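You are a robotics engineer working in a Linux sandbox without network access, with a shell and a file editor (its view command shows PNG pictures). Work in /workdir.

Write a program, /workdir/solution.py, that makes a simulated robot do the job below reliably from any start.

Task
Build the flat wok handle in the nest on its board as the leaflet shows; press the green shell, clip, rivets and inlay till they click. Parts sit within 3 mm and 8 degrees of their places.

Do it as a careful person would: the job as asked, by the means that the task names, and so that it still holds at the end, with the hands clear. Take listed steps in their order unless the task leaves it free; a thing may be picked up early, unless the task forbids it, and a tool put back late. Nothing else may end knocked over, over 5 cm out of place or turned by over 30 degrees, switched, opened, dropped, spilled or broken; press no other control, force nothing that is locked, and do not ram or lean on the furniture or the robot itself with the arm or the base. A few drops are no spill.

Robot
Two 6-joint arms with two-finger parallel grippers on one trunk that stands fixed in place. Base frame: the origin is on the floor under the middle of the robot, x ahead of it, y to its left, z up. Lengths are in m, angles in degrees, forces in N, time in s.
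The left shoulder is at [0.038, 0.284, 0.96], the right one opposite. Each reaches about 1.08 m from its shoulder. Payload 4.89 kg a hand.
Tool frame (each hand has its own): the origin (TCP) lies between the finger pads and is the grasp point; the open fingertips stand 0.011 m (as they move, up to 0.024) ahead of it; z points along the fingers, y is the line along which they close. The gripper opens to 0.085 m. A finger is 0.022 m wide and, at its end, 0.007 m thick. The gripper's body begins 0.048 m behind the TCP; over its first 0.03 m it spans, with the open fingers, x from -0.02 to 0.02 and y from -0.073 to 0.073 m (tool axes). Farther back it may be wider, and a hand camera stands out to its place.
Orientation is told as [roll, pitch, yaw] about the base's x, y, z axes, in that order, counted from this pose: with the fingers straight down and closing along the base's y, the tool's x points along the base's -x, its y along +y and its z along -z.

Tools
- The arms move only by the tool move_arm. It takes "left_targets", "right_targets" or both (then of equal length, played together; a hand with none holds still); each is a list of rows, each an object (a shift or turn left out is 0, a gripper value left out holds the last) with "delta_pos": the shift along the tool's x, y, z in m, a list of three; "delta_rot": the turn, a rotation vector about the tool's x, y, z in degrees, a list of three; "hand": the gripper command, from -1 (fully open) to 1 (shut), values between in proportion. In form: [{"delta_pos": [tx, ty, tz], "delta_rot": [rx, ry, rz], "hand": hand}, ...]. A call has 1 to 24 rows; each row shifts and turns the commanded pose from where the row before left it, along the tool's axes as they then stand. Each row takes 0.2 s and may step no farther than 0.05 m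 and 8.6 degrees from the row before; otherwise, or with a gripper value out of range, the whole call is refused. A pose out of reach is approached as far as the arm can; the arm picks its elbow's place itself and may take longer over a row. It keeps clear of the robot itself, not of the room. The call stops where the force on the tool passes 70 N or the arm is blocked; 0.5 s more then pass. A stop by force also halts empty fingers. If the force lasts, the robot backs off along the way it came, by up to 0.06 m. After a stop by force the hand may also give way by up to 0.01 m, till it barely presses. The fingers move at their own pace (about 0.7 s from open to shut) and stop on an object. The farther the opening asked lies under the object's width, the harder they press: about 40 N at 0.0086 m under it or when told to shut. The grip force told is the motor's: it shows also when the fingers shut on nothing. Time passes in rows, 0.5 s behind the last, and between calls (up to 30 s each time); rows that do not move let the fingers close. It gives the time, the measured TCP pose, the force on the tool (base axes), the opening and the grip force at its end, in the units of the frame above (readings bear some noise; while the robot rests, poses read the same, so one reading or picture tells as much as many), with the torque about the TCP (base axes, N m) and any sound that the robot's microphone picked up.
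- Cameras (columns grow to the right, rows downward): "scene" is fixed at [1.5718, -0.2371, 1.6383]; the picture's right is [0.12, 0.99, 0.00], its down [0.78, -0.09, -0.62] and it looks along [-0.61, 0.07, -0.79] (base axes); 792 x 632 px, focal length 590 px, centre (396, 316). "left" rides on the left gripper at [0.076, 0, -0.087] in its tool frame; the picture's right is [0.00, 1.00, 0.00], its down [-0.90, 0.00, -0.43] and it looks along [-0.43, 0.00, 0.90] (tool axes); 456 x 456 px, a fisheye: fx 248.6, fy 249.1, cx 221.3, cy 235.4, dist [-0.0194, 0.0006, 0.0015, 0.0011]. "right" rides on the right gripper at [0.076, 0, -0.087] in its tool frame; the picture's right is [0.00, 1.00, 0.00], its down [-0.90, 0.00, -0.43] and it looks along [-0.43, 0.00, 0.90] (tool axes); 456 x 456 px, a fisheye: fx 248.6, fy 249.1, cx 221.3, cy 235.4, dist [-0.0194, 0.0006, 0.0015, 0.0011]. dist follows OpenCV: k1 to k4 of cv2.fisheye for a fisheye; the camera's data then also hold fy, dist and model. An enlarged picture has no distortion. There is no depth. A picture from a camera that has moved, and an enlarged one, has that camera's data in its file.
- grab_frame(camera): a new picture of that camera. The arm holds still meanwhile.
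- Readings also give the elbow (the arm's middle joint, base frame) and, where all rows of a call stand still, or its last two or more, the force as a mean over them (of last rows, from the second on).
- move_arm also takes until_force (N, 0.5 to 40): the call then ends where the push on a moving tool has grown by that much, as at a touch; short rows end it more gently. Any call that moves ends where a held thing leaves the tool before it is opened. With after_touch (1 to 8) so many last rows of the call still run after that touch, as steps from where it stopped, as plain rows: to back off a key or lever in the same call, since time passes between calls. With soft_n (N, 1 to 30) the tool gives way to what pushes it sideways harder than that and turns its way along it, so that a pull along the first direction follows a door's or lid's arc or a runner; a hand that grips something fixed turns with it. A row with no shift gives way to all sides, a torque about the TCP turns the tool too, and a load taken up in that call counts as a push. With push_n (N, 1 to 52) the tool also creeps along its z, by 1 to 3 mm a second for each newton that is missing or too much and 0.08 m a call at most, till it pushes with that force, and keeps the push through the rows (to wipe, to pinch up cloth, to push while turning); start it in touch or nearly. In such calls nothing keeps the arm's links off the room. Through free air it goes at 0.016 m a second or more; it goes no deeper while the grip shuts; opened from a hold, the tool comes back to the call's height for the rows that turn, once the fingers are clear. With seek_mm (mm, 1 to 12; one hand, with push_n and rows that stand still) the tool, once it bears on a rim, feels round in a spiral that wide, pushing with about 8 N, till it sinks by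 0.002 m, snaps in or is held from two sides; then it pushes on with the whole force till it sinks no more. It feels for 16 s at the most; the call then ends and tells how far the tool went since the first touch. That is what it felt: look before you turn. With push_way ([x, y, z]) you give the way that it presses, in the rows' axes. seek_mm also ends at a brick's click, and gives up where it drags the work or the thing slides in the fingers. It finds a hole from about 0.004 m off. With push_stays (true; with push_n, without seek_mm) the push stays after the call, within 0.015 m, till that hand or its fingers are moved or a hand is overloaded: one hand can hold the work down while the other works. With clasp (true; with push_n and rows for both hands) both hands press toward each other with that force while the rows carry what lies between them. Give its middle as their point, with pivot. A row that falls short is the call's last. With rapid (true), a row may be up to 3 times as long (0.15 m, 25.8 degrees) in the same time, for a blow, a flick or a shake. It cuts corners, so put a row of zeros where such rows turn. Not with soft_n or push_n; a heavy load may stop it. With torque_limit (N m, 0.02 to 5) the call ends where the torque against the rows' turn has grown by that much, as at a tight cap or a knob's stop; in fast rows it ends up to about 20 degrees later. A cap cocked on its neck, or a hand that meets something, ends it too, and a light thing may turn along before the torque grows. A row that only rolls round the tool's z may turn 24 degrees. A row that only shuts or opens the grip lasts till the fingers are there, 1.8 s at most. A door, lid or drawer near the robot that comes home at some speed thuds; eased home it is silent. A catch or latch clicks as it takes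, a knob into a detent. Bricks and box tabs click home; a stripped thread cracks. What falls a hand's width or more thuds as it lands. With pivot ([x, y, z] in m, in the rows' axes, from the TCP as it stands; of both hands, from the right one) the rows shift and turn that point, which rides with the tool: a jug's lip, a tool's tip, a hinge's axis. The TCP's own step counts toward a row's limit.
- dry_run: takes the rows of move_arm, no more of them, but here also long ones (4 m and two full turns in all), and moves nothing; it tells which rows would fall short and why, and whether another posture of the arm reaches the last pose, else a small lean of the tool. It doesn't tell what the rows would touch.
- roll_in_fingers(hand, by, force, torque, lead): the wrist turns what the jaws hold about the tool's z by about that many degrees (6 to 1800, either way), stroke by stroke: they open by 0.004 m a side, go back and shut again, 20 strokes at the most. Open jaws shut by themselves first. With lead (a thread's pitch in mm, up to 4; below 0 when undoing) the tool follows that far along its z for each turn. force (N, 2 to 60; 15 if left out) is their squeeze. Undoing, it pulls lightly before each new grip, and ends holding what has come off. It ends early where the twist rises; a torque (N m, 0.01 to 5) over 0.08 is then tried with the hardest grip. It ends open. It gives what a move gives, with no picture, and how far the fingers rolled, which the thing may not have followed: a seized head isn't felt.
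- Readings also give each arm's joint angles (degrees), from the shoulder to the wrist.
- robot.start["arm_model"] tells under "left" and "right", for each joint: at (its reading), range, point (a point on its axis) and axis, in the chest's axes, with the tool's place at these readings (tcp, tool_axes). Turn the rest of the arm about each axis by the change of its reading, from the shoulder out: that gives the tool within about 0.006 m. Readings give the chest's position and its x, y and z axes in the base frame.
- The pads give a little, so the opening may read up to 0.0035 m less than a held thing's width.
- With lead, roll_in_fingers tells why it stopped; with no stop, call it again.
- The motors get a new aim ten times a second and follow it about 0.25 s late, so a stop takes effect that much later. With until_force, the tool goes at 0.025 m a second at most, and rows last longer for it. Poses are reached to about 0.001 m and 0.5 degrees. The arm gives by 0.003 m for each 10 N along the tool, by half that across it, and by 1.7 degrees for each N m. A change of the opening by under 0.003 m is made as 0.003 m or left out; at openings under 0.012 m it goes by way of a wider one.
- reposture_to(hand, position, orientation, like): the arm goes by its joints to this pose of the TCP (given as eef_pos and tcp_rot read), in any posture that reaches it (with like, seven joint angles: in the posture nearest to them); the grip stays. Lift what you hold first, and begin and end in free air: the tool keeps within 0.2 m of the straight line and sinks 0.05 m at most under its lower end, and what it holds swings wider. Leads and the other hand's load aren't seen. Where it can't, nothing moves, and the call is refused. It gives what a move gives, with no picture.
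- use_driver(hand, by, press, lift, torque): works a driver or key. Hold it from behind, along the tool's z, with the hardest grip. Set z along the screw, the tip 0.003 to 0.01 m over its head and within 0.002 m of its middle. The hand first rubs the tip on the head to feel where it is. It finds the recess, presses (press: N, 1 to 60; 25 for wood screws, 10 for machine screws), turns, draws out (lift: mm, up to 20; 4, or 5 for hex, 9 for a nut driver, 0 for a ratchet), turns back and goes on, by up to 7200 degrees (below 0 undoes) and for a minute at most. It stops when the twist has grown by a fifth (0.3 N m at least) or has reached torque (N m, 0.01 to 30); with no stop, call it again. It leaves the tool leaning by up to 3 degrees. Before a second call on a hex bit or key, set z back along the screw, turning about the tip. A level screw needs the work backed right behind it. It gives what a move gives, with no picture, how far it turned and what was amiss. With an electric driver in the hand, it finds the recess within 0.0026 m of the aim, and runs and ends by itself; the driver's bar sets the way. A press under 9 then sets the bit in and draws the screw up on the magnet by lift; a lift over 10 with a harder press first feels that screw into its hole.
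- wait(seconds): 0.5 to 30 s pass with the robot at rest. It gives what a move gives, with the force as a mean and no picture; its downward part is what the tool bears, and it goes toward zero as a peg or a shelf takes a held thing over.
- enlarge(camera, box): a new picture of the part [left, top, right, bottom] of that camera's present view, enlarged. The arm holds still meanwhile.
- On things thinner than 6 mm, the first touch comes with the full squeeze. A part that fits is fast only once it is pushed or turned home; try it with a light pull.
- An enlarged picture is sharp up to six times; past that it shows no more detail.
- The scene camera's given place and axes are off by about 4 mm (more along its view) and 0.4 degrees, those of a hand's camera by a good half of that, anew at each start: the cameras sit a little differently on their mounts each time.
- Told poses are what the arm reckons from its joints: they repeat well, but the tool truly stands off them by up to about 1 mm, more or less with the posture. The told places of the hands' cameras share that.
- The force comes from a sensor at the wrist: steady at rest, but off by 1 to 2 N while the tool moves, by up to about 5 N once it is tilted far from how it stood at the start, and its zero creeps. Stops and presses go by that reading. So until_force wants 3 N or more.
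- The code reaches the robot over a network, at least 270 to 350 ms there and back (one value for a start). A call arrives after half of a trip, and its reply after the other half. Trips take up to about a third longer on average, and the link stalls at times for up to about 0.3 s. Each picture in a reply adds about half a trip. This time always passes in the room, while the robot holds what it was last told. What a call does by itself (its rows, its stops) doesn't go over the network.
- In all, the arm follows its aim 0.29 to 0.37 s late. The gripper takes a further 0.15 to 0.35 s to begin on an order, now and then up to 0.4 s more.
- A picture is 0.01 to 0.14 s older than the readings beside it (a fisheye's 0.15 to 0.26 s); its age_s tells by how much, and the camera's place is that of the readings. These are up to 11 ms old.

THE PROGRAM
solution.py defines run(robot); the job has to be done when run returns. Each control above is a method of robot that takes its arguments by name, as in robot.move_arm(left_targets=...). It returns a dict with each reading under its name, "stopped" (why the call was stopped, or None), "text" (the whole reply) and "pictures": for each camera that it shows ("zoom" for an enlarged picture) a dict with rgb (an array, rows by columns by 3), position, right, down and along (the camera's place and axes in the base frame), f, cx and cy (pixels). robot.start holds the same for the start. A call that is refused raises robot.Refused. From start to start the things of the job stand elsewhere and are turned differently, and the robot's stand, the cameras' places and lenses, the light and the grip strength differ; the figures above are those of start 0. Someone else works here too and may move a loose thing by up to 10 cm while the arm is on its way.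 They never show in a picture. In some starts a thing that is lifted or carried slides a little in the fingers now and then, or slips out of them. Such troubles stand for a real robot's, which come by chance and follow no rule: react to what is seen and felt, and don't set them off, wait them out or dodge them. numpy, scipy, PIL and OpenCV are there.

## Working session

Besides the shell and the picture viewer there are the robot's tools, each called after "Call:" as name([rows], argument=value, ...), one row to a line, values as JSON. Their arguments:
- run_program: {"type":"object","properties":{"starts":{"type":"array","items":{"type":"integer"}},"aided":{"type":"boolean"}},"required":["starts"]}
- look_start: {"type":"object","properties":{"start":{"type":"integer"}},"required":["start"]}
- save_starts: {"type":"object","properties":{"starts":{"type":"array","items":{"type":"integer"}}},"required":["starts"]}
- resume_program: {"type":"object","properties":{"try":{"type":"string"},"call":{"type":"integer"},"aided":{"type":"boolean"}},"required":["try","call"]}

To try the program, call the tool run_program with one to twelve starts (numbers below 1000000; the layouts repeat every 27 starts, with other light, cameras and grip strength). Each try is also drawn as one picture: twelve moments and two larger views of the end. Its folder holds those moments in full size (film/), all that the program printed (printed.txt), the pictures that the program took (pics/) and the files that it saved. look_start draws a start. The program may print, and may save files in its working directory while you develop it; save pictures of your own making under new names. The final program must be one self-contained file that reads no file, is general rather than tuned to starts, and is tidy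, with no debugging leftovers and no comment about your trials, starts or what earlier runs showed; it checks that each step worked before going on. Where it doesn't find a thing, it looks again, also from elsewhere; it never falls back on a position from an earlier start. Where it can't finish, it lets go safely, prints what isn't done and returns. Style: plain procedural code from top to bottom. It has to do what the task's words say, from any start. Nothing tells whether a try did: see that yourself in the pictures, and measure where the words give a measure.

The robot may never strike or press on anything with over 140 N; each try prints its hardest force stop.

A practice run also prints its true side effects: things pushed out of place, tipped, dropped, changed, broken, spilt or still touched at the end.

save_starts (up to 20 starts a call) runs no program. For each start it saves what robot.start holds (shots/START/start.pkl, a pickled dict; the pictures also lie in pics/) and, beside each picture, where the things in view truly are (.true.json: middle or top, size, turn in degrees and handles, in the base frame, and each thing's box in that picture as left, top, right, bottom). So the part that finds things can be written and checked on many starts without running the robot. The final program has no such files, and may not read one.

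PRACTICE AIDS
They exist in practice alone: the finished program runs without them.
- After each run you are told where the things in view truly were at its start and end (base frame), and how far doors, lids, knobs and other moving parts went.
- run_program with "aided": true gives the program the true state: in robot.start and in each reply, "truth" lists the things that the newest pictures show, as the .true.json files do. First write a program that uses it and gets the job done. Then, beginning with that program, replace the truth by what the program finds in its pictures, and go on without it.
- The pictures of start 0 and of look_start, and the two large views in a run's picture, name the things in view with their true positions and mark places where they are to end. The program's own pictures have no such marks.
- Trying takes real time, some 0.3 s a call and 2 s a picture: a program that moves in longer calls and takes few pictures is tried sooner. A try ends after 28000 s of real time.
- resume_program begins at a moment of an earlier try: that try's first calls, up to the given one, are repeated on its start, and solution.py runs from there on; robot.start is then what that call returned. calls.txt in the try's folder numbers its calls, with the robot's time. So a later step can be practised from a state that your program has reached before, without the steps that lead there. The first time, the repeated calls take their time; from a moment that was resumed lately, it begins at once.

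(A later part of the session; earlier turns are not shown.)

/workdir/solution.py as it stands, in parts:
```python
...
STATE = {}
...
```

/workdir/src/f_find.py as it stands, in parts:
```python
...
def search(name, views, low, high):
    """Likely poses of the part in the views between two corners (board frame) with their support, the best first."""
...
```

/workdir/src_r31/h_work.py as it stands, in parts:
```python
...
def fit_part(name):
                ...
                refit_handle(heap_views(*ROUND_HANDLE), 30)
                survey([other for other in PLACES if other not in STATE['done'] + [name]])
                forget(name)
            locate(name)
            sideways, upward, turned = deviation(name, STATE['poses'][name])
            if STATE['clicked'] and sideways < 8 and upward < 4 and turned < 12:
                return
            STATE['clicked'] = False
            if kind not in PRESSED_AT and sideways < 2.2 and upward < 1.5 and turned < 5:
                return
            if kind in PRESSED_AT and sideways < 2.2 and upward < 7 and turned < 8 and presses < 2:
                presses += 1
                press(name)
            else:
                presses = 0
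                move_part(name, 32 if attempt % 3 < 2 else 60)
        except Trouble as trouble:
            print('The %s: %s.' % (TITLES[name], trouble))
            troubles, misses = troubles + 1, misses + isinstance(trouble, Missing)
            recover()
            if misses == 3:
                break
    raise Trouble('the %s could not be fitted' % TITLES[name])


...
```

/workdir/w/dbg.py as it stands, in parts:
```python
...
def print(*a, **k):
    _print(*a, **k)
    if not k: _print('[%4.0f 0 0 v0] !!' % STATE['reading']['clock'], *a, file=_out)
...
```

```bash
cd /workdir; cat > w/t44.py <<'E'
import re,glob,numpy as np,collections
fin=collections.defaultdict(list); rej=[]
for f in sorted(glob.glob('runs/0[123]*/log.txt')):
    if int(f[5:8])<16: continue
    last={}
    for l in open(f):
        m=re.search(r'confirm (\w+)( \d)? True ([\d.]+) misfit \(([-\d. ]+)\)',l)
        if m:
            n=m[1]; d=[float(x) for x in m[4].split()]
            if n in last and n in('tang','white','balance','liner') and last[n][0]<5 and last[n][2]<10: rej.append((f[5:-8],n,last[n],d))
            last[n]=d
        m=re.search(r'DONE (\w+)',l)
        if m and m[1] in last: fin[m[1]].append(last.pop(m[1]))
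for n,v in fin.items():
    v=np.array(v); print(n,len(v),'mean',v.mean(0).round(2),'sd',v.std(0).round(2),'max',v.max(0),'top up',np.sort(v[:,1])[-6:],'top side',np.sort(v[:,0])[-5:])
for r in rej: print(r)
E
python w/t44.py
```

```text
tang 84 mean [0.52 0.08 0.62] sd [0.29 0.34 0.29] max [1.4 0.9 1.5] top up [0.6 0.6 0.6 0.7 0.7 0.9] top side [1.  1.1 1.1 1.3 1.4]
white 82 mean [0.68 0.57 0.67] sd [0.43 0.38 0.23] max [1.9 1.3 1.2] top up [1.2 1.2 1.3 1.3 1.3 1.3] top side [1.5 1.6 1.6 1.7 1.9]
balance 79 mean [ 0.64 -1.03  1.95] sd [0.38 0.63 0.67] max [1.9 0.6 3.9] top up [-0.2 -0.2  0.1  0.2  0.2  0.6] top side [1.3 1.4 1.5 1.6 1.9]
liner 78 mean [0.49 0.34 1.74] sd [0.18 0.36 0.6 ] max [0.8 1.2 3. ] top up [1.  1.1 1.1 1.1 1.2 1.2] top side [0.8 0.8 0.8 0.8 0.8]
green 76 mean [ 0.75 -0.16  0.46] sd [0.37 0.43 0.2 ] max [2.1 0.7 0.9] top up [0.4 0.4 0.5 0.5 0.6 0.7] top side [1.4 1.4 1.5 1.6 2.1]
clip 75 mean [0.29 0.07 1.09] sd [0.36 0.51 0.91] max [3.1 2.7 7. ] top up [0.6 0.6 0.7 0.7 0.7 2.7] top side [0.5 0.5 0.6 0.6 3.1]
rivet 125 mean [0.57 0.63 1.99] sd [0.24 0.44 0.54] max [1.3 1.7 3.3] top up [1.3 1.4 1.4 1.6 1.7 1.7] top side [1.  1.1 1.2 1.2 1.3]
inlay 56 mean [0.23 0.78 0.4 ] sd [0.13 0.38 0.17] max [0.8 1.6 0.8] top up [1.2 1.2 1.3 1.3 1.3 1.6] top side [0.4 0.4 0.4 0.4 0.8]
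('017_start118', 'white', [0.7, 1.5, 0.8], [1.3, 1.0, 0.6])
('018_start118', 'white', [1.8, -9.4, 7.2], [1.8, -9.4, 7.2])
('018_start118', 'white', [1.8, -9.4, 7.2], [20.8, -8.5, 6.8])
('018_start217', 'white', [1.4, -10.2, 6.9], [1.4, -10.2, 6.9])
('018_start217', 'white', [1.4, -10.2, 6.9], [23.5, -11.1, 5.5])
('018_start219', 'white', [1.7, 1.6, 1.0], [1.0, 1.3, 0.7])
('019_start223', 'liner', [1.6, 1.2, 6.5], [0.6, -0.0, 1.1])
```

```bash
cd /workdir; cat > w/t45.py <<'E'
import re,glob,numpy as np,collections
pre=collections.defaultdict(list); rej=[]; nopress=[]
for f in sorted(glob.glob('runs/0[123]*/log.txt')):
    if int(f[5:8])<16: continue
    last=None
    for l in open(f):
        m=re.search(r'confirm (\w+)( \d)? True ([\d.]+) misfit \(([-\d. ]+)\)',l)
        if m: last=(m[1],[float(x) for x in m[4].split()],float(m[3])); continue
        if last and re.search(r'\] plan ',l):
            if last[1][0]<6 and last[1][2]<15 and last[0] in('green','clip','rivet','inlay'): rej.append((f[5:-8],last))
            last=None
        m=re.search(r'\] press (\w+)( \d)? (\w+)',l)
        if m and last:
            pre[m[1]].append(last[1]+[last[2]])
            if m[3]=='False': nopress.append((f[5:-8],last))
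            last=None
for n,v in pre.items():
    v=np.array(v); print(n,len(v),'mean',v.mean(0).round(2),'sd',v.std(0).round(2),'max',v.max(0),'min score',np.sort(v[:,3])[:4],'top side',np.sort(v[:,0])[-6:])
print('re-placed'); [print(r) for r in rej]
print('no click'); [print(r) for r in nopress]
E
python w/t45.py
```

```text
green 87 mean [0.66 1.35 0.6  0.55] sd [0.4  0.85 0.44 0.07] max [2.2  6.1  2.4  0.66] min score [0.35 0.37 0.39 0.39] top side [1.3 1.4 1.7 1.7 1.9 2.2]
clip 75 mean [0.43 1.14 1.38 0.67] sd [0.35 0.59 0.92 0.03] max [2.   3.6  7.   0.73] min score [0.58 0.59 0.62 0.62] top side [0.7 1.  1.1 1.4 1.9 2. ]
rivet 125 mean [0.5  1.57 1.24 0.5 ] sd [0.21 0.48 0.38 0.02] max [1.1  2.7  2.2  0.55] min score [0.45 0.45 0.45 0.46] top side [0.9 0.9 1.  1.  1.1 1.1]
inlay 56 mean [0.34 1.8  0.43 0.84] sd [0.19 0.35 0.17 0.09] max [1.1  2.7  0.9  0.95] min score [0.67 0.68 0.68 0.73] top side [0.6 0.6 0.6 0.6 0.9 1.1]
re-placed
('016_start100', ('green', [1.0, 0.1, 0.5], 0.6))
('016_start100', ('clip', [0.1, 0.5, 0.9], 0.75))
('016_start100', ('rivet', [0.8, 1.0, 0.9], 0.52))
('016_start100', ('rivet', [0.5, 1.1, 3.0], 0.51))
('016_start102', ('green', [0.7, -0.1, 0.8], 0.55))
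('016_start102', ('clip', [0.3, 0.6, 0.7], 0.77))
('016_start102', ('rivet', [1.2, 1.3, 1.9], 0.5))
('016_start102', ('rivet', [0.5, 1.4, 2.6], 0.51))
('016_start103', ('green', [0.6, 0.2, 0.7], 0.54))
('016_start103', ('clip', [0.5, 0.1, 0.6], 0.75))
('016_start103', ('rivet', [0.9, 1.0, 1.8], 0.53))
('016_start103', ('rivet', [0.3, 0.7, 3.0], 0.5))
('016_start93', ('green', [1.4, -0.1, 0.6], 0.56))
('016_start93', ('clip', [0.2, 0.7, 1.4], 0.67))
('016_start93', ('rivet', [0.8, 0.9, 1.6], 0.53))
('016_start93', ('rivet', [0.6, 1.3, 2.5], 0.48))
('016_start95', ('green', [0.7, -0.4, 0.7], 0.56))
('016_start95', ('clip', [0.1, 0.1, 0.7], 0.72))
('016_start95', ('rivet', [0.5, 0.3, 1.9], 0.52))
('016_start95', ('rivet', [0.7, 0.4, 2.8], 0.5))
('016_start96', ('green', [0.4, 0.1, 0.9], 0.51))
('016_start96', ('clip', [0.2, -0.3, 0.6], 0.72))
('016_start96', ('rivet', [0.5, 0.3, 1.9], 0.49))
('016_start96', ('rivet', [0.6, 0.4, 2.3], 0.48))
('016_start97', ('green', [2.1, -0.7, 0.3], 0.52))
('016_start97', ('clip', [0.5, -0.8, 2.1], 0.75))
('016_start97', ('rivet', [0.5, 0.7, 2.5], 0.5))
('016_start97', ('rivet', [0.7, 0.2, 2.3], 0.47))
('016_start98', ('green', [0.3, -0.2, 0.0], 0.52))
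('016_start98', ('clip', [0.2, 0.4, 0.8], 0.7))
('016_start98', ('rivet', [1.2, 1.6, 1.7], 0.5))
('016_start98', ('rivet', [0.6, 1.7, 1.5], 0.46))
('016_start99', ('green', [0.9, -0.1, 0.7], 0.6))
('016_start99', ('clip', [0.3, -0.0, 1.2], 0.73))
('016_start99', ('rivet', [0.2, 0.1, 1.2], 0.49))
('016_start99', ('rivet', [0.6, 0.4, 2.3], 0.47))
('017_start104', ('green', [0.4, 0.4, 0.3], 0.54))
('017_start104', ('clip', [0.2, 0.5, 2.2], 0.67))
('017_start104', ('rivet', [1.0, 1.1, 1.9], 0.49))
('017_start104', ('rivet', [0.6, 0.6, 2.0], 0.48))
('017_start105', ('green', [0.9, -0.0, 0.2], 0.52))
('017_start105', ('clip', [0.4, -0.1, 1.6], 0.71))
('017_start105', ('rivet', [0.6, 0.6, 1.5], 0.51))
('017_start105', ('rivet', [0.4, 0.6, 1.5], 0.46))
('017_start107', ('green', [0.3, -0.1, 0.3], 0.56))
('017_start107', ('clip', [0.1, 0.2, 0.9], 0.73))
('017_start107', ('rivet', [1.0, 1.2, 1.6], 0.5))
('017_start107', ('rivet', [4.2, 2.4, 2.9], 0.31))
('017_start110', ('green', [1.3, -0.4, 0.4], 0.52))
('017_start110', ('clip', [0.2, 0.2, 1.5], 0.69))
('017_start110', ('rivet', [0.5, 0.2, 0.7], 0.48))
('017_start110', ('rivet', [0.5, 1.1, 1.8], 0.48))
('017_start118', ('green', [0.7, 0.3, 0.3], 0.52))
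('017_start118', ('clip', [0.2, 0.6, 1.3], 0.7))
('017_start118', ('rivet', [4.6, 3.0, 1.3], 0.33))
('017_start140', ('green', [0.4, 0.3, 0.2], 0.54))
('017_start140', ('clip', [0.3, -0.8, 3.0], 0.73))
('017_start140', ('rivet', [0.9, 0.8, 1.5], 0.48))
('017_start140', ('rivet', [0.5, 1.4, 2.9], 0.49))
('017_start201', ('green', [0.9, -0.4, 0.8], 0.59))
('017_start201', ('clip', [0.1, -0.3, 2.8], 0.69))
('017_start201', ('rivet', [0.6, 0.6, 2.0], 0.52))
('017_start201', ('rivet', [0.7, 0.4, 2.7], 0.51))
('017_start202', ('green', [0.7, -0.6, 0.5], 0.56))
('017_start202', ('clip', [0.5, -0.5, 0.8], 0.76))
('017_start202', ('rivet', [0.2, -0.1, 1.5], 0.53))
('017_start202', ('rivet', [0.8, 0.4, 2.6], 0.5))
('017_start203', ('green', [0.7, -0.6, 0.3], 0.55))
('017_start203', ('clip', [0.4, -0.5, 0.7], 0.77))
('017_start203', ('rivet', [0.4, 0.2, 1.9], 0.53))
('017_start203', ('rivet', [0.6, 1.0, 3.3], 0.51))
('018_start107', ('green', [0.5, -0.1, 0.2], 0.55))
('018_start216', ('green', [1.0, -0.3, 0.7], 0.59))
('018_start216', ('clip', [0.1, 0.4, 2.2], 0.66))
('018_start216', ('rivet', [0.9, 0.8, 2.0], 0.51))
('018_start219', ('green', [1.3, 0.3, 0.6], 0.59))
('018_start220', ('green', [0.5, -0.2, 0.6], 0.52))
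('018_start220', ('clip', [0.3, -0.1, 1.4], 0.67))
('018_start220', ('rivet', [0.4, 0.3, 1.8], 0.5))
('018_start220', ('rivet', [0.7, 0.2, 2.1], 0.47))
('018_start222', ('green', [0.8, -0.2, 0.4], 0.57))
('018_start222', ('clip', [2.7, -0.2, 2.1], 0.63))
('018_start222', ('clip', [0.4, 0.3, 1.9], 0.69))
('018_start222', ('rivet', [0.5, 0.6, 1.9], 0.53))
('018_start223', ('green', [1.0, -0.1, 0.2], 0.54))
('018_start223', ('clip', [0.3, -0.2, 0.8], 0.71))
('018_start223', ('rivet', [0.1, 0.1, 3.3], 0.46))
('018_start223', ('rivet', [0.6, 0.5, 2.6], 0.43))
('018_start223', ('inlay', [2.6, 2.3, 1.7], 0.75))
('018_start224', ('green', [0.7, -0.3, 0.4], 0.51))
('018_start224', ('clip', [0.1, 0.1, 0.5], 0.73))
('018_start224', ('rivet', [0.7, 0.8, 2.3], 0.5))
('019_start118', ('green', [0.4, 0.3, 0.3], 0.52))
('019_start118', ('clip', [0.1, 0.2, 0.5], 0.76))
('019_start118', ('rivet', [0.7, 0.6, 1.5], 0.5))
('019_start118', ('rivet', [1.0, 1.1, 2.9], 0.45))
('019_start217', ('green', [0.4, -0.9, 0.7], 0.51))
('019_start217', ('clip', [0.3, -0.5, 1.0], 0.75))
('019_start217', ('rivet', [0.8, 1.0, 1.1], 0.53))
('019_start217', ('rivet', [0.4, 1.0, 2.9], 0.5))
('019_start223', ('green', [0.6, -0.4, 0.6], 0.56))
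('019_start223', ('clip', [0.3, -0.8, 3.1], 0.69))
('019_start223', ('rivet', [0.4, 0.4, 2.2], 0.46))
('019_start223', ('rivet', [0.6, 0.2, 2.7], 0.45))
('019_start225', ('green', [0.9, -0.2, 0.2], 0.52))
('019_start225', ('clip', [0.1, 0.2, 1.0], 0.71))
('019_start225', ('rivet', [0.3, 0.1, 2.2], 0.49))
('019_start226', ('green', [0.6, -0.4, 0.8], 0.51))
('019_start226', ('clip', [4.5, 3.7, 9.2], 0.66))
('019_start226', ('clip', [0.7, 4.4, 9.3], 0.71))
('019_start226', ('clip', [2.1, 3.4, 10.0], 0.63))
('019_start226', ('clip', [2.1, 3.7, 9.7], 0.63))
('019_start226', ('clip', [2.2, 4.2, 10.9], 0.64))
('019_start226', ('clip', [3.8, -1.9, 10.0], 0.72))
('019_start226', ('clip', [4.1, 3.2, 11.6], 0.71))
('019_start226', ('clip', [0.8, 4.1, 10.5], 0.71))
('019_start226', ('clip', [3.1, 2.7, 7.0], 0.65))
('019_start227', ('green', [0.6, -0.5, 0.5], 0.55))
('019_start227', ('clip', [2.5, 1.2, 0.6], 0.66))
('019_start227', ('clip', [0.4, -0.5, 1.6], 0.72))
('019_start227', ('rivet', [0.4, 0.3, 1.6], 0.51))
('019_start227', ('rivet', [0.2, 0.4, 2.0], 0.48))
('019_start228', ('green', [1.6, 0.7, 0.4], 0.6))
('019_start228', ('clip', [0.4, 0.7, 0.7], 0.75))
('019_start228', ('rivet', [0.9, 1.2, 2.0], 0.51))
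('019_start228', ('rivet', [0.5, 1.3, 2.2], 0.5))
('019_start229', ('green', [0.6, -0.5, 0.5], 0.59))
('019_start229', ('clip', [0.3, -0.3, 0.8], 0.73))
('019_start229', ('rivet', [0.8, 0.9, 2.0], 0.49))
('019_start229', ('rivet', [0.7, 0.2, 2.0], 0.48))
('019_start230', ('green', [0.8, 0.4, 0.5], 0.56))
('019_start230', ('clip', [0.3, 0.4, 0.5], 0.75))
('023_start301', ('green', [0.4, 0.0, 0.4], 0.54))
('023_start301', ('clip', [0.1, 0.1, 0.5], 0.7))
('023_start301', ('rivet', [0.6, 0.3, 1.7], 0.5))
('023_start301', ('rivet', [0.4, 0.6, 2.4], 0.46))
('023_start302', ('green', [0.1, -0.1, 0.6], 0.63))
('023_start302', ('clip', [0.1, 0.0, 1.6], 0.71))
('023_start302', ('rivet', [0.7, 0.7, 2.2], 0.47))
('023_start302', ('rivet', [0.5, 1.2, 2.7], 0.46))
('023_start303', ('green', [0.5, 0.1, 0.5], 0.57))
('023_start303', ('clip', [0.3, -0.3, 0.9], 0.73))
('023_start303', ('rivet', [0.6, 0.3, 1.9], 0.51))
('023_start303', ('rivet', [0.7, 0.3, 2.4], 0.51))
('023_start304', ('green', [0.7, 0.1, 0.3], 0.64))
('023_start304', ('clip', [0.4, 0.1, 0.7], 0.75))
('023_start304', ('rivet', [0.5, 0.4, 1.9], 0.48))
('023_start304', ('rivet', [0.4, 0.9, 2.7], 0.49))
('023_start305', ('green', [0.3, 0.5, 0.5], 0.5))
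('023_start305', ('clip', [0.1, 0.3, 0.9], 0.7))
('023_start306', ('green', [1.2, 0.2, 0.8], 0.58))
('023_start306', ('clip', [0.2, 0.3, 0.7], 0.73))
('023_start306', ('rivet', [0.9, 0.8, 1.6], 0.48))
('023_start306', ('rivet', [0.2, 0.5, 2.5], 0.45))
('023_start307', ('green', [0.4, 0.2, 0.6], 0.55))
('023_start307', ('clip', [0.2, 0.6, 0.5], 0.74))
('023_start307', ('rivet', [0.7, 0.6, 1.4], 0.53))
('023_start307', ('rivet', [0.5, 1.3, 2.6], 0.5))
('023_start308', ('green', [0.6, 0.1, 0.5], 0.51))
('023_start308', ('clip', [0.1, 0.3, 1.8], 0.65))
('023_start308', ('rivet', [0.5, 1.2, 1.8], 0.5))
('023_start308', ('rivet', [0.5, 1.3, 1.6], 0.49))
('023_start309', ('green', [0.5, -0.6, 0.2], 0.63))
('023_start309', ('clip', [0.3, -0.4, 0.6], 0.74))
('023_start309', ('rivet', [0.3, 0.0, 1.8], 0.54))
('023_start309', ('rivet', [0.3, 0.6, 2.5], 0.53))
('025_start310', ('green', [1.1, 0.4, 0.4], 0.5))
('025_start312', ('green', [0.9, -0.3, 0.7], 0.59))
('025_start312', ('clip', [0.0, 0.1, 0.5], 0.76))
('025_start312', ('rivet', [0.5, 0.4, 1.4], 0.52))
('025_start312', ('rivet', [0.7, 0.3, 2.5], 0.51))
('025_start313', ('green', [0.6, -0.2, 0.1], 0.53))
('025_start313', ('clip', [0.2, 0.6, 0.9], 0.67))
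('025_start313', ('rivet', [1.3, 1.7, 1.7], 0.54))
('025_start313', ('rivet', [0.5, 0.9, 2.2], 0.48))
('025_start314', ('green', [0.4, -0.2, 0.2], 0.56))
('025_start314', ('clip', [0.5, 0.2, 0.5], 0.73))
('025_start314', ('rivet', [0.7, 0.8, 2.0], 0.5))
('025_start314', ('rivet', [0.4, 1.0, 2.6], 0.46))
('025_start317', ('green', [1.0, -0.9, 0.4], 0.54))
('025_start317', ('clip', [0.3, -0.3, 0.6], 0.73))
('025_start317', ('rivet', [0.3, 0.1, 1.7], 0.51))
('025_start317', ('rivet', [0.4, 0.7, 2.1], 0.52))
('025_start318', ('green', [0.4, -0.4, 0.5], 0.56))
('025_start318', ('clip', [0.2, 0.0, 0.7], 0.7))
('025_start318', ('rivet', [0.5, 0.5, 1.9], 0.5))
('025_start318', ('rivet', [0.4, 1.1, 2.5], 0.5))
('030_start320', ('green', [0.5, -1.0, 0.4], 0.52))
('030_start320', ('clip', [0.4, -0.8, 0.6], 0.73))
('030_start320', ('rivet', [0.3, -0.1, 1.7], 0.5))
('030_start320', ('rivet', [0.6, -0.0, 1.0], 0.46))
('030_start321', ('green', [0.4, -0.4, 0.6], 0.53))
('030_start321', ('clip', [0.6, -0.1, 0.5], 0.74))
('030_start321', ('rivet', [0.5, 0.1, 1.3], 0.52))
('030_start321', ('rivet', [0.3, 0.8, 1.5], 0.5))
('030_start322', ('green', [0.7, -0.3, 0.3], 0.6))
('030_start322', ('clip', [0.0, 0.1, 0.6], 0.72))
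('030_start322', ('rivet', [0.4, 0.4, 1.8], 0.49))
('030_start322', ('rivet', [0.6, 0.3, 1.8], 0.48))
('030_start323', ('green', [5.9, 6.4, 2.5], 0.34))
('030_start323', ('green', [1.5, 6.1, 2.4], 0.43))
('030_start323', ('green', [2.0, 2.2, 1.4], 0.4))
('030_start323', ('green', [0.8, 1.8, 1.4], 0.4))
('030_start323', ('green', [0.8, 2.2, 1.6], 0.38))
('030_start324', ('green', [0.7, -1.3, 0.2], 0.58))
('030_start324', ('clip', [0.4, -0.8, 0.7], 0.71))
('030_start324', ('rivet', [0.1, -0.1, 2.7], 0.52))
('030_start326', ('green', [0.8, -0.2, 0.2], 0.52))
('030_start326', ('clip', [0.5, -0.2, 0.7], 0.73))
('030_start326', ('rivet', [0.8, 1.0, 2.0], 0.49))
('030_start326', ('rivet', [0.4, 0.8, 1.7], 0.49))
('030_start327', ('green', [0.5, -0.2, 0.4], 0.47))
('030_start327', ('clip', [0.1, 0.4, 0.9], 0.69))
('031_start328', ('green', [0.5, -0.3, 0.5], 0.63))
('031_start328', ('clip', [0.1, 0.3, 0.8], 0.69))
('031_start328', ('rivet', [0.4, 0.4, 1.6], 0.54))
('031_start328', ('rivet', [0.1, 0.2, 1.7], 0.51))
('031_start329', ('green', [0.8, -0.2, 0.4], 0.57))
('031_start329', ('clip', [0.4, -0.8, 0.4], 0.76))
('031_start329', ('rivet', [0.0, -0.2, 1.6], 0.52))
('031_start330', ('green', [0.9, -0.4, 0.3], 0.56))
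('031_start330', ('clip', [0.4, -0.7, 0.5], 0.75))
('031_start330', ('rivet', [1.0, 0.9, 2.0], 0.51))
('031_start330', ('rivet', [0.5, 0.3, 1.7], 0.46))
('031_start330', ('inlay', [2.5, 2.5, 1.1], 0.95))
('031_start331', ('green', [2.7, 2.3, 1.6], 0.57))
('031_start331', ('green', [0.1, -0.4, 0.6], 0.63))
('031_start331', ('clip', [2.5, -0.1, 0.4], 0.75))
('031_start331', ('clip', [0.0, 0.1, 1.0], 0.72))
('031_start331', ('rivet', [0.6, 0.4, 1.6], 0.53))
('031_start331', ('rivet', [0.5, 0.9, 3.3], 0.52))
('031_start332', ('green', [1.4, -0.4, 0.9], 0.53))
('031_start332', ('clip', [0.1, 0.1, 1.1], 0.74))
('031_start332', ('rivet', [0.6, 0.7, 1.8], 0.52))
('031_start333', ('green', [1.3, 0.3, 0.4], 0.58))
('031_start333', ('clip', [0.1, 0.3, 0.6], 0.71))
('031_start333', ('rivet', [1.0, 1.1, 1.9], 0.47))
('031_start333', ('rivet', [0.6, 0.5, 2.3], 0.45))
('031_start334', ('green', [0.4, 0.2, 0.2], 0.54))
('031_start334', ('clip', [0.1, -0.0, 0.9], 0.71))
('031_start335', ('green', [0.9, 0.2, 0.5], 0.54))
('031_start335', ('clip', [0.0, 0.1, 0.7], 0.7))
('031_start335', ('rivet', [0.7, 0.5, 1.7], 0.49))
('031_start336', ('green', [0.4, 0.0, 0.5], 0.52))
('031_start336', ('clip', [0.3, -0.3, 1.4], 0.69))
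('034_start1000', ('green', [0.3, -0.2, 0.4], 0.59))
('034_start1000', ('clip', [0.1, 0.3, 0.7], 0.72))
('034_start1000', ('rivet', [0.8, 0.9, 1.5], 0.47))
('034_start1000', ('rivet', [0.6, 0.5, 2.0], 0.45))
('034_start1001', ('green', [1.1, 0.2, 0.4], 0.5))
('034_start1001', ('clip', [0.2, 0.1, 2.0], 0.67))
('034_start1001', ('rivet', [0.7, 0.3, 1.6], 0.48))
('034_start1001', ('rivet', [0.6, 0.3, 1.9], 0.45))
('034_start1002', ('green', [0.4, -1.3, 0.5], 0.5))
('034_start1002', ('clip', [0.1, 0.3, 0.8], 0.69))
('034_start1002', ('rivet', [0.1, 0.0, 1.0], 0.51))
('034_start1002', ('rivet', [0.7, 0.3, 2.0], 0.48))
('034_start1003', ('green', [1.1, 0.4, 0.7], 0.59))
('034_start1003', ('clip', [0.2, 0.4, 0.4], 0.73))
('034_start1003', ('rivet', [0.5, 0.4, 1.7], 0.53))
('034_start1003', ('rivet', [0.6, 1.2, 2.2], 0.51))
('034_start1004', ('green', [0.7, -0.0, 0.4], 0.63))
('034_start1004', ('clip', [0.6, -0.1, 0.5], 0.75))
('034_start1004', ('rivet', [0.7, 0.6, 1.9], 0.52))
('034_start1004', ('rivet', [0.4, 0.9, 3.0], 0.53))
('034_start1005', ('green', [1.0, 0.2, 0.3], 0.49))
('034_start1005', ('clip', [0.2, 0.3, 1.0], 0.71))
('034_start1005', ('rivet', [0.7, 0.8, 1.0], 0.51))
('034_start1005', ('rivet', [0.4, 1.2, 2.7], 0.49))
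('034_start1006', ('green', [1.3, -1.5, 0.4], 0.57))
('034_start1006', ('clip', [0.3, -0.6, 0.9], 0.72))
('034_start1006', ('rivet', [0.3, -0.5, 1.2], 0.67))
('034_start1006', ('rivet', [0.7, -0.4, 1.7], 0.67))
('034_start1007', ('green', [0.9, -0.5, 0.3], 0.47))
('034_start1007', ('clip', [0.3, -0.6, 1.4], 0.69))
('034_start1007', ('rivet', [0.3, -0.1, 1.2], 0.49))
('034_start1007', ('rivet', [0.4, 0.6, 1.3], 0.47))
('034_start1008', ('green', [1.5, 0.6, 0.5], 0.65))
('034_start1008', ('clip', [0.3, 0.4, 0.4], 0.74))
('034_start1008', ('rivet', [1.1, 1.2, 2.4], 0.52))
('034_start1008', ('rivet', [0.3, 0.7, 2.6], 0.49))
('034_start1009', ('green', [0.9, -0.3, 0.4], 0.54))
('034_start1009', ('clip', [0.1, 0.2, 0.9], 0.7))
('034_start1009', ('rivet', [0.5, 0.1, 1.8], 0.51))
('034_start1009', ('rivet', [0.4, 1.0, 1.9], 0.46))
('034_start1010', ('green', [1.2, 0.5, 0.8], 0.52))
('034_start1010', ('clip', [0.2, 0.4, 1.1], 0.72))
('034_start1010', ('rivet', [0.6, 0.5, 1.0], 0.5))
('034_start1010', ('rivet', [0.6, 1.2, 2.7], 0.5))
('034_start1010', ('inlay', [3.7, 3.3, 0.2], 0.94))
('034_start1011', ('green', [0.4, 0.3, 0.6], 0.6))
('034_start1011', ('clip', [0.3, 0.4, 0.7], 0.73))
('034_start1011', ('rivet', [0.8, 0.6, 1.7], 0.52))
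('034_start1011', ('rivet', [0.6, 1.2, 2.8], 0.49))
no click
('030_start323', ('green', [0.3, 4.5, 2.1], 0.35))
('030_start323', ('green', [1.0, 6.1, 2.4], 0.42))
('030_start323', ('green', [0.8, 2.0, 1.3], 0.41))
('030_start323', ('green', [1.0, 1.8, 1.4], 0.41))
('030_start323', ('green', [0.8, 2.2, 1.4], 0.39))
('030_start323', ('green', [0.3, 1.4, 1.4], 0.4))
('030_start323', ('green', [0.9, 2.1, 1.3], 0.4))
('030_start323', ('green', [0.7, 1.9, 1.6], 0.39))
('030_start323', ('green', [0.5, 1.9, 1.2], 0.37))
('031_start331', ('green', [1.9, 3.0, 1.6], 0.6))
('031_start331', ('green', [2.2, 2.5, 1.8], 0.59))
('031_start331', ('clip', [1.9, 1.4, 0.2], 0.72))
```

```bash
cd /workdir; sed -i 's/sideways < 2.2 and upward < 1.5 and turned < 5/sideways < 2.2 and upward < 2 and turned < 5/' src/h_work.py; grep -n "upward < 2" src/h_work.py; cat src/a_geom.py | sed -n 1,60p; cat src/e_board.py
```

```text
546:            if kind not in PRESSED_AT and sideways < 2.2 and upward < 2 and turned < 5:
"""Builds the flat wok handle in the nest on its board.

The parts are found by fitting edge models to enlarged pictures of the hand cameras. Each is gripped, lined up with the
handle by sight, lowered into its place by touch, pressed home if it clicks, and looked at before the next is taken.
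Lengths are in mm and angles in degrees.
"""
from itertools import product

import cv2
import numpy as np
from scipy.spatial import ConvexHull
from scipy.spatial.transform import Rotation

X, Y, Z = np.eye(3)
ORIGIN = np.zeros(3)


# ---------------------------------------------------------------- poses (4 x 4, in mm)

def unit(v):
    return v / (np.linalg.norm(v, axis=-1, keepdims=True) + 1e-12)


def dot(a, b):
    return (a * b).sum(-1)


def cross(a, b):
    return a[..., [1, 2, 0]] * b[..., [2, 0, 1]] - a[..., [2, 0, 1]] * b[..., [1, 2, 0]]


def turn(axis, degrees):
    T = np.eye(4)
    T[:3, :3] = cv2.Rodrigues(np.radians(degrees) * unit(np.array(axis, float)))[0]
    return T


def shift(x, y, z):
    T = np.eye(4)
    T[:3, 3] = x, y, z
    return T


def frame(x, y, z, origin):
    T = np.eye(4)
    T[:3] = np.transpose([x, y, z, origin])
    return T


def inv(T):
    return np.linalg.inv(T)


def apply(T, points):
    return np.asarray(points) @ T[:3, :3].T + T[:3, 3]


def from_twist(t):
    T = shift(*t[:3])
    T[:3, :3] = cv2.Rodrigues(np.array(t[3:], float))[0]


# ---------------------------------------------------------------- finding the board and calibrating the cameras

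SHELL_BOX = box(-85, 85, -20, 20, 0, 14)


def top_view(view, plane, low, high, pitch):
    """The view laid flat on a plane's z = 0 between two corners: colours (rows go with x), and where they are known."""
    x, y = np.meshgrid(np.arange(low[0], high[0], pitch), np.arange(low[1], high[1], pitch), indexing='ij')
    pixels = project(view, apply(plane, np.stack([x, y, 0 * x], -1)))
    return sample(cv2.GaussianBlur(np.float32(view['rgb']), (0, 0), 0.7), pixels), in_picture(view, pixels)


def peaks(score, count, apart):
    """The highest cells of a score map, at least so many cells apart."""
    score, found = score.copy(), []
    for _ in range(count):
        i, j = np.unravel_index(np.argmax(score), score.shape)
        if score[i, j] == -np.inf:
            break
        found.append((i, j))
        score[max(i - apart, 0):i + apart + 1, max(j - apart, 0):j + apart + 1] = -np.inf
    return found


def shell_guesses(view):
    """Poses of the lower shell, likeliest first: a long black bar with light wood all round."""
    low, pitch = np.array([400, -500]), 5
    rgb, known = top_view(view, shift(0, 0, BENCH_HEIGHT + 6), low, (1150, 450), pitch)
    bright, wood = np.log(rgb.max(2) + 15), np.log(rgb[..., 0] + 15)
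    tint = bright - np.log(rgb.min(2) + 15)
    dark = np.where(known, bright + tint, 6).astype(np.float32)
    u, v = pitch * (np.indices((45, 45)) - 22)
    scores = []
    for yaw in np.radians(np.arange(0, 180, 5)):
        along, across = u * np.cos(yaw) + v * np.sin(yaw), v * np.cos(yaw) - u * np.sin(yaw)
        areas = [(np.abs(along) < 78) & (np.abs(across) < 14)]
        areas += [(np.abs(along) < 78) & (np.abs(across - 29 * s) < 6) for s in (1, -1)]
        areas += [(np.abs(along - 96 * s) < 7) & (np.abs(across) < 16) for s in (1, -1)]
        means = [cv2.filter2D(image, -1, np.float32(area / area.sum()))
                 for image, area in zip([dark] + 4 * [wood], areas)]
        scores.append((np.min(means[1:], axis=0) + np.mean(means[1:], axis=0)) / 2 - means[0])
    scores, guesses = np.array(scores), []
    for i, j in peaks(scores.max(0), 3, 12):
        if scores[:, i, j].max() > 0.2:
            T = shift(*(low + pitch * np.array([i, j])), BENCH_HEIGHT) @ turn(Z, 5 * np.argmax(scores[:, i, j]))
            guesses.append(T)
    return guesses


def learn_wood(view, shell):
    """Notes what the wood round the lower shell looks like to this camera."""
    spots = np.mgrid[-120:121:4, -56:57:4, :1].reshape(3, -1).T
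    pixels = project(view, apply(shell, spots[(np.abs(spots[:, 0]) > 96) | (np.abs(spots[:, 1]) > 30)]))
    colours = sample(view['rgb'], pixels[None, in_picture(view, pixels)])[0]
    WOOD[view['camera']] = np.log(np.median(colours, axis=0) + 12)
    view.update(likeness={}, maps={})


def adjust_mount(hand, T, views, pad_view):
    """Fits the camera's place on its hand to a view of the open fingers and views of the lower shell (near pose T).

    Each view of the shell may be off a little on its own, as the arm truly stands off its reckoned pose.
    Gives the shell's pose and the least support among the views.
    """
    model, fingers, count = MODELS['lower'], pad_model(FULLY_OPEN), len(views)
    MOUNT[hand], eye = np.eye(4), pad_view['told']
    tool = eye @ inv(CAMERA)
    seen = settle(fingers, tool, [pad_view], (6, 6, 10, 0.2, 0.2, 0.2), eye, tries=20)[0]
    MOUNT[hand] = inv(eye) @ tool @ inv(seen) @ eye
    T = settle(model, T, views, (7, 7, 4, 0.1, 0.1, 2))[0]
    alone = [settle(model, T, [view], (2.5, 2.5, 1.5, 0.3, 0.3, 0.7), tries=4)[0] for view in views]
    own = np.array([to_twist(inv(view['told']) @ T @ inv(pose) @ view['told']) for view, pose in zip(views, alone)])
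    spread = np.r_[50, 50, 0.5, 0.001, 0.001, 1, 2, 2, 3, [0.004] * 3, ([0.35] * 3 + [0.0008] * 3) * count]
    for reach in (1, 1, 0.7, 0.7, 0.5, 0.5):
        A, scores = np.diag(1 / spread ** 2), []
        b = -A @ np.r_[0, 0, T[2, 3] - BENCH_HEIGHT, T[2, 1], -T[2, 0], 0, to_twist(MOUNT[hand]), own.ravel()]
        sights = [(model, T, dict(view, told=view['told'] @ from_twist(t))) for view, t in zip(views, own)]
        for i, sight in enumerate(sights + [(fingers, tool, pad_view)]):
            misfit, weight, by_pose, by_camera, full = edge_equations(*sight, reach)
            J = np.zeros((len(misfit), len(spread)))
            J[:, 6:12] = by_camera
            if i < count:
                J[:, :6], J[:, 12 + 6 * i:18 + 6 * i] = by_pose, by_camera
            A += J.T * weight @ J / reach
            b += J.T * weight @ misfit / reach
            scores.append(weight.sum() / (full.sum() + 3))
        step = np.linalg.solve(A, b)
        T, MOUNT[hand] = T @ from_twist(step[:6]), MOUNT[hand] @ from_twist(step[6:12])
        own += step[12:].reshape(-1, 6)
    return T, min(scores)


def on_level(T):
    """The pose on the board's top with the place and heading of T."""
    return shift(*T[:2, 3], BENCH_HEIGHT) @ turn(Z, np.degrees(np.arctan2(T[1, 0], T[0, 0])))


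def set_board(shell):
    """Fixes the board's frame by the pose of the lower shell in its nest."""
    STATE['poses']['lower'] = on_level(shell)
    STATE['board'] = STATE['poses']['lower'] @ inv(NEST)


def find_shell():
    """Looks for the lower shell from high up, and gives a view of it."""
    for x, y in ((790, -110), (680, 30), (720, -280)):
        travel('right', shift(x, y, 1170) @ DOWN)
        overview = take_view('right', box(x - 240, x + 260, y - 240, y + 310, BENCH_HEIGHT, BENCH_HEIGHT))
        for guess in shell_guesses(overview):
            view = take_view('right', apply(guess, SHELL_BOX), 20)
            learn_wood(view, guess)
            T, score = best_of(settle(MODELS['lower'], guess @ turn(Z, way), [view], (7, 7, 0.5, 0.1, 0.1, 4), tries=16)
                               for way in (0, 180))
            if score > 0.25:
                set_board(T)
                return view
    raise Trouble('the black lower shell was not found')


def calibrate(hand, far_views):
    """Finds how the hand's camera sits on its mount, and gives the lower shell's pose as that camera sees it."""
    shell, axes = STATE['poses']['lower'], STATE['board'][:3, :3]
    for spot, distance in ((-20, 210), (60, 240), (-100, 225)):
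        views = []
        for toward, facing in (((-0.1, -0.2, 1), Y), ((-0.8, 0, 1), X), ((0.5, -0.3, 1), (-1, 0.2, 0))):
            look_from(hand, shell[:3, 3], toward, distance, facing=axes @ facing)
            views.append(take_view(hand, apply(shell, SHELL_BOX), 6))
        learn_wood(views[0], shell)
        look_from(hand, apply(STATE['board'], spot * X), (-0.2, -0.5, 1), 200, rays=(35,))
        pad_view = take_view(hand, apply(tool_pose(hand), np.vstack(finger_solids(FULLY_OPEN)[::2])), 4)
        T, score = adjust_mount(hand, shell, views + far_views, dict(pad_view, screens=[]))
        if score > 0.25:
            return T
    raise Trouble('the %s camera could not be calibrated' % hand)
```

```bash
cd /workdir; cat src/g_plan.py; grep -n '#\|"""' src/a_geom.py src/c_fit.py | cut -c1-170
```

```text
# ---------------------------------------------------------------- choosing a grasp

# Where each kind can be gripped: middle and half size of the block between the pads, the closing axis and a cost.
GRIPS = {
    'tang': [((-35.5, 0, 18), (1.03, 20, 9), 0, 0), ((0, 0, 1.4), (28, 11, 1.4), 1, 4)],
    'white': [(ORIGIN, (21, 11.5, 5.85), 1, 0), (ORIGIN, (24, 8.5, 5.85), 0, 2), (ORIGIN, (24, 11.5, 5.85), 2, 3)],
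    'balance': [(ORIGIN, (20, 13.5, 5.5), 1, 0), (ORIGIN, (22, 11.5, 5.5), 0, 2), (ORIGIN, (20, 11.5, 7), 2, 3)],
    'liner': [(ORIGIN, (0, 7.65, 8.6), 1, 0), (ORIGIN, (6, 6, 9.6), 2, 3)],
    'green': [((x, 0, 7.2), (20, 18, 7.2), 1, abs(x) / 12) for x in (0, -35, 35, -60)]
    + [((0, 0, 7.2), (20, 18, 7.8), 2, 5)],
    'clip': [(ORIGIN, (5, 20.4, 10.9), 1, 0), ((0, 0, 10), (5, 18, 0.9), 0, 4), ((0, 0, 10), (5, 10, 0.9), 2, 4)],
    'rivet': [((0, 0, 2.9), (0, 6, 2.9), 1, 0), ((0, 0, -3.2), (0, 3.35, 3.2), 1, 4),
              ((0, 0, -0.7), (2, 2, 7.35), 2, 5)],
    'inlay': [(ORIGIN, (30, 12, 3), 1, 0), (ORIGIN, (35, 11, 3), 0, 3), (ORIGIN, (30, 11, 3), 2, 3)]}
# Room for each finger beside the part, and what it costs to make do with it when picking up and when letting go.
ROOMS = np.array([7, 4.5, 3.2, 2.2])
PICK_COSTS, RELEASE_COSTS = np.array([0, 1, 2.5, 5]), np.array([0, 0, 0.3, 1])
STAND_OFF = 45


def depth_in_pad(x, z):
    """How far points lie inside a pad's outline, with z counted from its tip."""
    return np.minimum(11 - np.abs(x), -z)


def stances_of(kind):
    """The ways to set the pads on a part: for each grip and lean, tool poses in the part's frame and their costs."""
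    model, stances = MODELS[kind], []
    places = np.mgrid[-15:15.1:1 if kind == 'rivet' else 1.5, -6:13.1:1].reshape(2, -1).T
    for middle, half, axis, cost in GRIPS[kind]:
        closing, width = np.eye(3)[axis], 2 * half[axis]
        ahead = -X if axis == 2 else -Z
        face = np.unique(np.mgrid[-1:1:15j, -1:1:15j, -1:1:15j].reshape(3, -1).T * half * (1 - closing), axis=0)
        bulges = model['edges'][::2, :3] - middle
        bulges = bulges[np.abs(bulges[:, axis]) > half[axis] + 0.5]
        full = 11 / max(half @ np.abs(np.cross(closing, ahead)), 11)
        for lean in np.arange(0, 360, {'rivet': 5, 'clip': 7.5, 'green': 7.5}.get(kind, 15)):
            axes = shift(*middle) @ turn(closing, lean) @ frame(np.cross(closing, ahead), closing, ahead, ORIGIN)
            on_face, on_bulges = ((points @ axes[:3, [0, 2]]).T[:, None] - places.T[..., None]
                                  for points in (face, bulges))
            held = np.clip(depth_in_pad(*on_face) / 2.6, 0, 1)
            good = (held.mean(1) > (0.06 if kind == 'inlay' else 0.15) * full) & (held.max(1) > 0.99)
            good &= depth_in_pad(*on_bulges).max(1, initial=-9) < -1
            if good.any():
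                held, (slide, depth) = held[good], places[good].T
                tools = np.repeat(axes[None], len(held), axis=0)
                tools[:, :3, 3] = apply(axes, np.c_[slide, 0 * slide, depth - tip_ahead(width)])
                lever = held @ (face @ axes[:3, 0]) / held.sum(1)
                costs = cost + 5 * np.maximum(1 - held.mean(1) / full, 0) ** 2 + (lever / 6) ** 2 + (slide / 12) ** 2
                stances.append({'tools': tools, 'costs': costs, 'width': width, 'across': axis == 1 and cost == 0})
    return stances


def finger_outlines(width):
    """Points round both fingers, in slices from that width outward: through the fingers, then at each of the ROOMS."""
    pad = [(x, z) for x in (-11, 11) for z in np.arange(-35, 0, 4)] + [(x, 0) for x in np.linspace(-11, 11, 9)]
    link = [(x, z) for x in (-7.5, 7.5) for z in np.arange(-41, -4, 4)] + [(x, -5) for x in (-4, 0, 4)]
    offsets = np.r_[0, 3.2, 6.5, 6.5 + ROOMS[::-1]]
    slices = []
    for offset in offsets:
        tip = tip_ahead(width + 2 * max(offset - 6.5, 0))
        slices.append([(x, s * (width / 2 + offset + out), tip + z) for outline, out in ((pad, 0), (link, 6.5))
                       for x, z in outline for s in (1, -1)])
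    return np.array(slices)


def finger_costs(tools, outlines, maps, room_costs):
    """For tool poses that differ in place only: what the fingers' nearness to other things costs, and their room."""
    tools = inv(STATE['board']) @ tools
    places = np.float32(tools[:, None, None, :3, 3] - [*MAP_CORNER - 0.5, 0])
    points = np.float32(outlines @ tools[0, :3, :3].T) + places
    cells = np.int32(points[..., 0]) * MAP_SIZE[1] + np.int32(points[..., 1])
    near, roomy = (np.minimum.accumulate((points[..., 2] - maps[key].take(cells, mode='clip')).min(2), axis=1)[:, :2:-1]
                   for key in ('near', 'roomy'))
    costs = np.where(near > 0.6, room_costs + (np.maximum(2.6 - near, 0) / 1.4) ** 2 + 1.5 * (roomy < 0.5), np.inf)
    return costs.min(1), ROOMS[costs.argmin(1)]


def reach_costs(tools, steepest):
    """What it costs each hand to take each of the tool poses, as it is and turned half round."""
    lean, skew = angle_between(tools[:, :3, 2], -Z), np.degrees(np.arcsin(np.clip(np.abs(tools[:, 2, 1]), 0, 1)))
    both = np.array([tools, tools @ HALF_TURN])
    sight = 90 - angle_between(both[..., :3, :3] @ CAMERA[:3, 3], Z)
    own = (lean / 35) ** 2 + (skew / 20) ** 2 + (np.maximum(40 - sight, 0) / 12) ** 2
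    own = np.where((lean < steepest) & (skew < 42) & (sight > 12), own, np.inf)
    return np.array([solve_arm(hand, both)['cost'] + own for hand in SIDE])


def body_cost(hand, T, opening, maps):
    """What the nearness of the palm, the wrist and the arm to other things costs, also on the way in and out."""
    reach = solve_arm(hand, np.array([T, shift(0, 0, STAND_OFF) @ T, T @ shift(0, 0, -STAND_OFF)]))['cost'].max()
    if not np.isfinite(reach) or heights_above(maps['roomy'], apply(T, hand_points(opening)[1])).min() < 2:
        return np.inf
    palm = heights_above(maps['wide'], apply(T, hand_points(opening)[1])).min()
    arm = arm_clearance(hand, T, maps['wide'])
    return np.inf if palm < -12 or arm < 0 else (max(6 - palm, 0) / 8) ** 2 + (max(35 - arm, 0) / 16) ** 2


def alike(kind, T):
    """T, and the other poses in which the part is the same."""
    if kind in ROUND:
        level = np.degrees(np.arctan2(T[2, 1], T[2, 0])) if abs(T[2, 2]) < 0.99 else 0
        return [T @ turn(Z, level + spin) for spin in range(0, 360, 15)]
    return [T, T @ HALF_TURN] if kind in TWO_WAY else [T]


def choose_grasp(name, goals, short, aside, worth):
    """The cheapest way to take the part to one of the goal poses, letting go up to short mm above it.

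    None if there is no way that costs less than worth.
    With aside, the fingers come down so many mm off the part's middle, and push it clear as they close.
    """
    kind, pose = kind_of(name), STATE['poses'][name]
    ways_in = list(product(alike(kind, pose)[:12] if kind in ROUND else [pose], {aside, -aside}))
    spins, starts = np.array([(T, T @ shift(0, off, 0)) for T, off in ways_in]).swapaxes(0, 1)
    goals = np.array(goals)
    around, with_part = survey_map(others_than(name)), survey_map(STATE['poses'])
    hands, raised = list(SIDE), shift(0, 0, short) @ goals
    switch = np.array([0.7 * (hand != STATE['busy']) + 0.7 * (hand == 'left') for hand in hands])[:, None, None]
    options = []
    for stance in [stance for stance in STANCES[kind] if stance['across'] or not aside]:
        usual = stance['tools'][np.argmin(stance['costs'])]
        picks, places = reach_costs(starts @ usual, 70) + switch, reach_costs(raised @ usual, 93)
        options.append(((picks.min(2) + places.min(2)).min() + stance['costs'].min(), stance, picks, places))
    best = {'cost': worth}
    for bound, stance, picks, places in sorted(options, key=lambda option: option[0]):
        if bound >= best['cost']:
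            break
        tools, width = stance['tools'], stance['width']
        outlines, tables = finger_outlines(width), []
        for poses, reach, room_costs in ((starts, picks, PICK_COSTS), (raised, places, RELEASE_COSTS)):
            least = reach.min((0, 1))
            tried = [i for i in np.argsort(least)[:14] if least[i] < least.min() + best['cost'] - bound]
            tables.append({i: finger_costs(poses[i] @ tools, outlines, around, room_costs) for i in tried})
        ways = []
        for (i, (at_pick, pick_rooms)), (j, (at_place, place_rooms)) in product(tables[0].items(), tables[1].items()):
            costs = stance['costs'] + at_pick + at_place
            k = np.argmin(costs)
            ways += [(costs[k] + picks[h, f, i] + places[h, f, j], h, f, i, j, k, pick_rooms[k], place_rooms[k])
                     for h, f in np.ndindex(2, 2)]
        for cost, h, f, i, j, k, pick_room, place_room in sorted(ways)[:25]:
            if cost >= best['cost']:
                break
            grip, opening, release = tools[k] @ turn(Z, 180 * f), width + 2 * pick_room, width + 2 * place_room
            cost += body_cost(hands[h], starts[i] @ grip, opening, with_part)
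            cost += body_cost(hands[h], raised[j] @ grip, release, around)
            cost += 4 * sum(is_near(starts[i] @ grip, tool, 15, 20) for tool in STATE['tried'])
            if cost < best['cost']:
                best = {'cost': cost, 'hand': hands[h], 'grip': grip, 'to': goals[j], 'from': spins[i],
                        'aside': inv(spins[i]) @ starts[i], 'width': width, 'opening': opening, 'release': release}
    return best if 'hand' in best else None


STANCES = {kind: stances_of(kind) for kind in GRIPS}
src/a_geom.py:1:"""Builds the flat wok handle in the nest on its board.
src/a_geom.py:6:"""
src/a_geom.py:18:# ---------------------------------------------------------------- poses (4 x 4, in mm)
src/a_geom.py:80:# ---------------------------------------------------------------- shapes
src/a_geom.py:100:    """Outline of a rectangle whose corners at x0 and x1 have the radii r0 and r1."""
src/a_geom.py:112:    """How far the points lie outside the nearest of the convex solids (below 0: inside)."""
src/a_geom.py:117:    """Edge samples of convex solids (vertices, edge radius) and of closed lines on faces (points, normal).
src/a_geom.py:120:    """
src/a_geom.py:152:    """Which of the points are behind one of the convex solids, seen from the eye."""
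src/a_geom.py:169:    """The model's edge samples that show from the eye (model frame): points, directions, lengths and sorts.
src/a_geom.py:173:    """
src/c_fit.py:3:# ---------------------------------------------------------------- fitting models to the edges in pictures
src/c_fit.py:12:    """A picture with its camera and its colour gradients, scaled to the picture's grain."""
src/c_fit.py:48:    """How much each pixel looks like that colour (0 to 1), judged against the board's wood."""
src/c_fit.py:66:    """How well the likeness on the two sides of an edge suits its sort."""
src/c_fit.py:72:    """The model's visible edge samples at pose T: places in the model and the camera, pixels, normals and so on."""
src/c_fit.py:95:    """Offset along each normal to the likeliest edge within reach (pixels), and how clear that edge is (0 to 1)."""
src/c_fit.py:114:    """Misfits (mm), weights, the misfits' derivatives by the model's twist and by the camera's, and full weights."""
src/c_fit.py:130:    """The stiffness that holds pose T within spread (3 x mm, 3 x degrees) along the given axes."""
src/c_fit.py:136:    """The pose near T that lays the model's edges on those of the views, held to the anchor by the stiffness.
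src/c_fit.py:139:    """
src/c_fit.py:158:    """The share of the model's visible edges that the views show.
src/c_fit.py:161:    """
src/c_fit.py:170:    """Coarse maps of where the view has edges of each sort and of each of 16 directions, in cells of so many pixels."""
src/c_fit.py:192:    """How much of the model's edges the view shows to about grain mm, and of how much, for T shifted by each offset."""
src/c_fit.py:217:    """The best of several fits within spread (3 x mm, 3 x degrees, along the axes) of pose T, and its support."""
```

```bash
cd /workdir; python - <<'E'
p='src/h_work.py'; s=open(p).read()
a="""        except Trouble as trouble:
            print('The %s: %s.'"""
b="""        except (Trouble, STATE['robot'].Refused) as trouble:
            print('The %s: %s.'"""
assert s.count(a)==1; s=s.replace(a,b)
a="""    except Trouble as trouble:
        missing ="""
b="""    except (Trouble, robot.Refused) as trouble:
        missing ="""
assert s.count(a)==1; s=s.replace(a,b)
open(p,'w').write(s)
E
timeout 500 python -u w/mock.py 2>&1 | sed -E 's/ +(right|left) \[[^]]*\] \[[^]]*\]//g' | tail; awk 'length>120' src/*.py; cp -r src src_final1; w/mk.sh; tail -22 solution.py; grep -n "open(\|pickle\|_log\|import " solution.py; md5sum solution.py
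```

```text
 (873, -216) it was not found 27
The red grip inlay: it was not found.
The red grip inlay: it was not found.
The red grip inlay: it was not found.
the red grip inlay could not be fitted
2046 solution.py


def run(robot):
    begin(robot)
    try:
        park('left')
        far_view = find_shell()
        calibrate('left', [])
        set_board(calibrate('right', [far_view]))
        survey(PLACES)
        for name in PLACES:
            fit_part(name)
            note_done(name)
    except (Trouble, robot.Refused) as trouble:
        missing = ', '.join(TITLES[name] for name in PLACES if name not in STATE['done'])
        print('Stopped: %s. Not done: %s.' % (trouble, missing))
        recover()
    if STATE['busy'] is not None:
        try:
            park(STATE['busy'])
        except Trouble:
            nudge(STATE['busy'], 100 * Z)
7:from itertools import product
9:import cv2
10:import numpy as np
11:from scipy.spatial import ConvexHull
12:from scipy.spatial.transform import Rotation
ccb7bcb5c9bf8e1c1e25c41e8d1c7b51  solution.py
```

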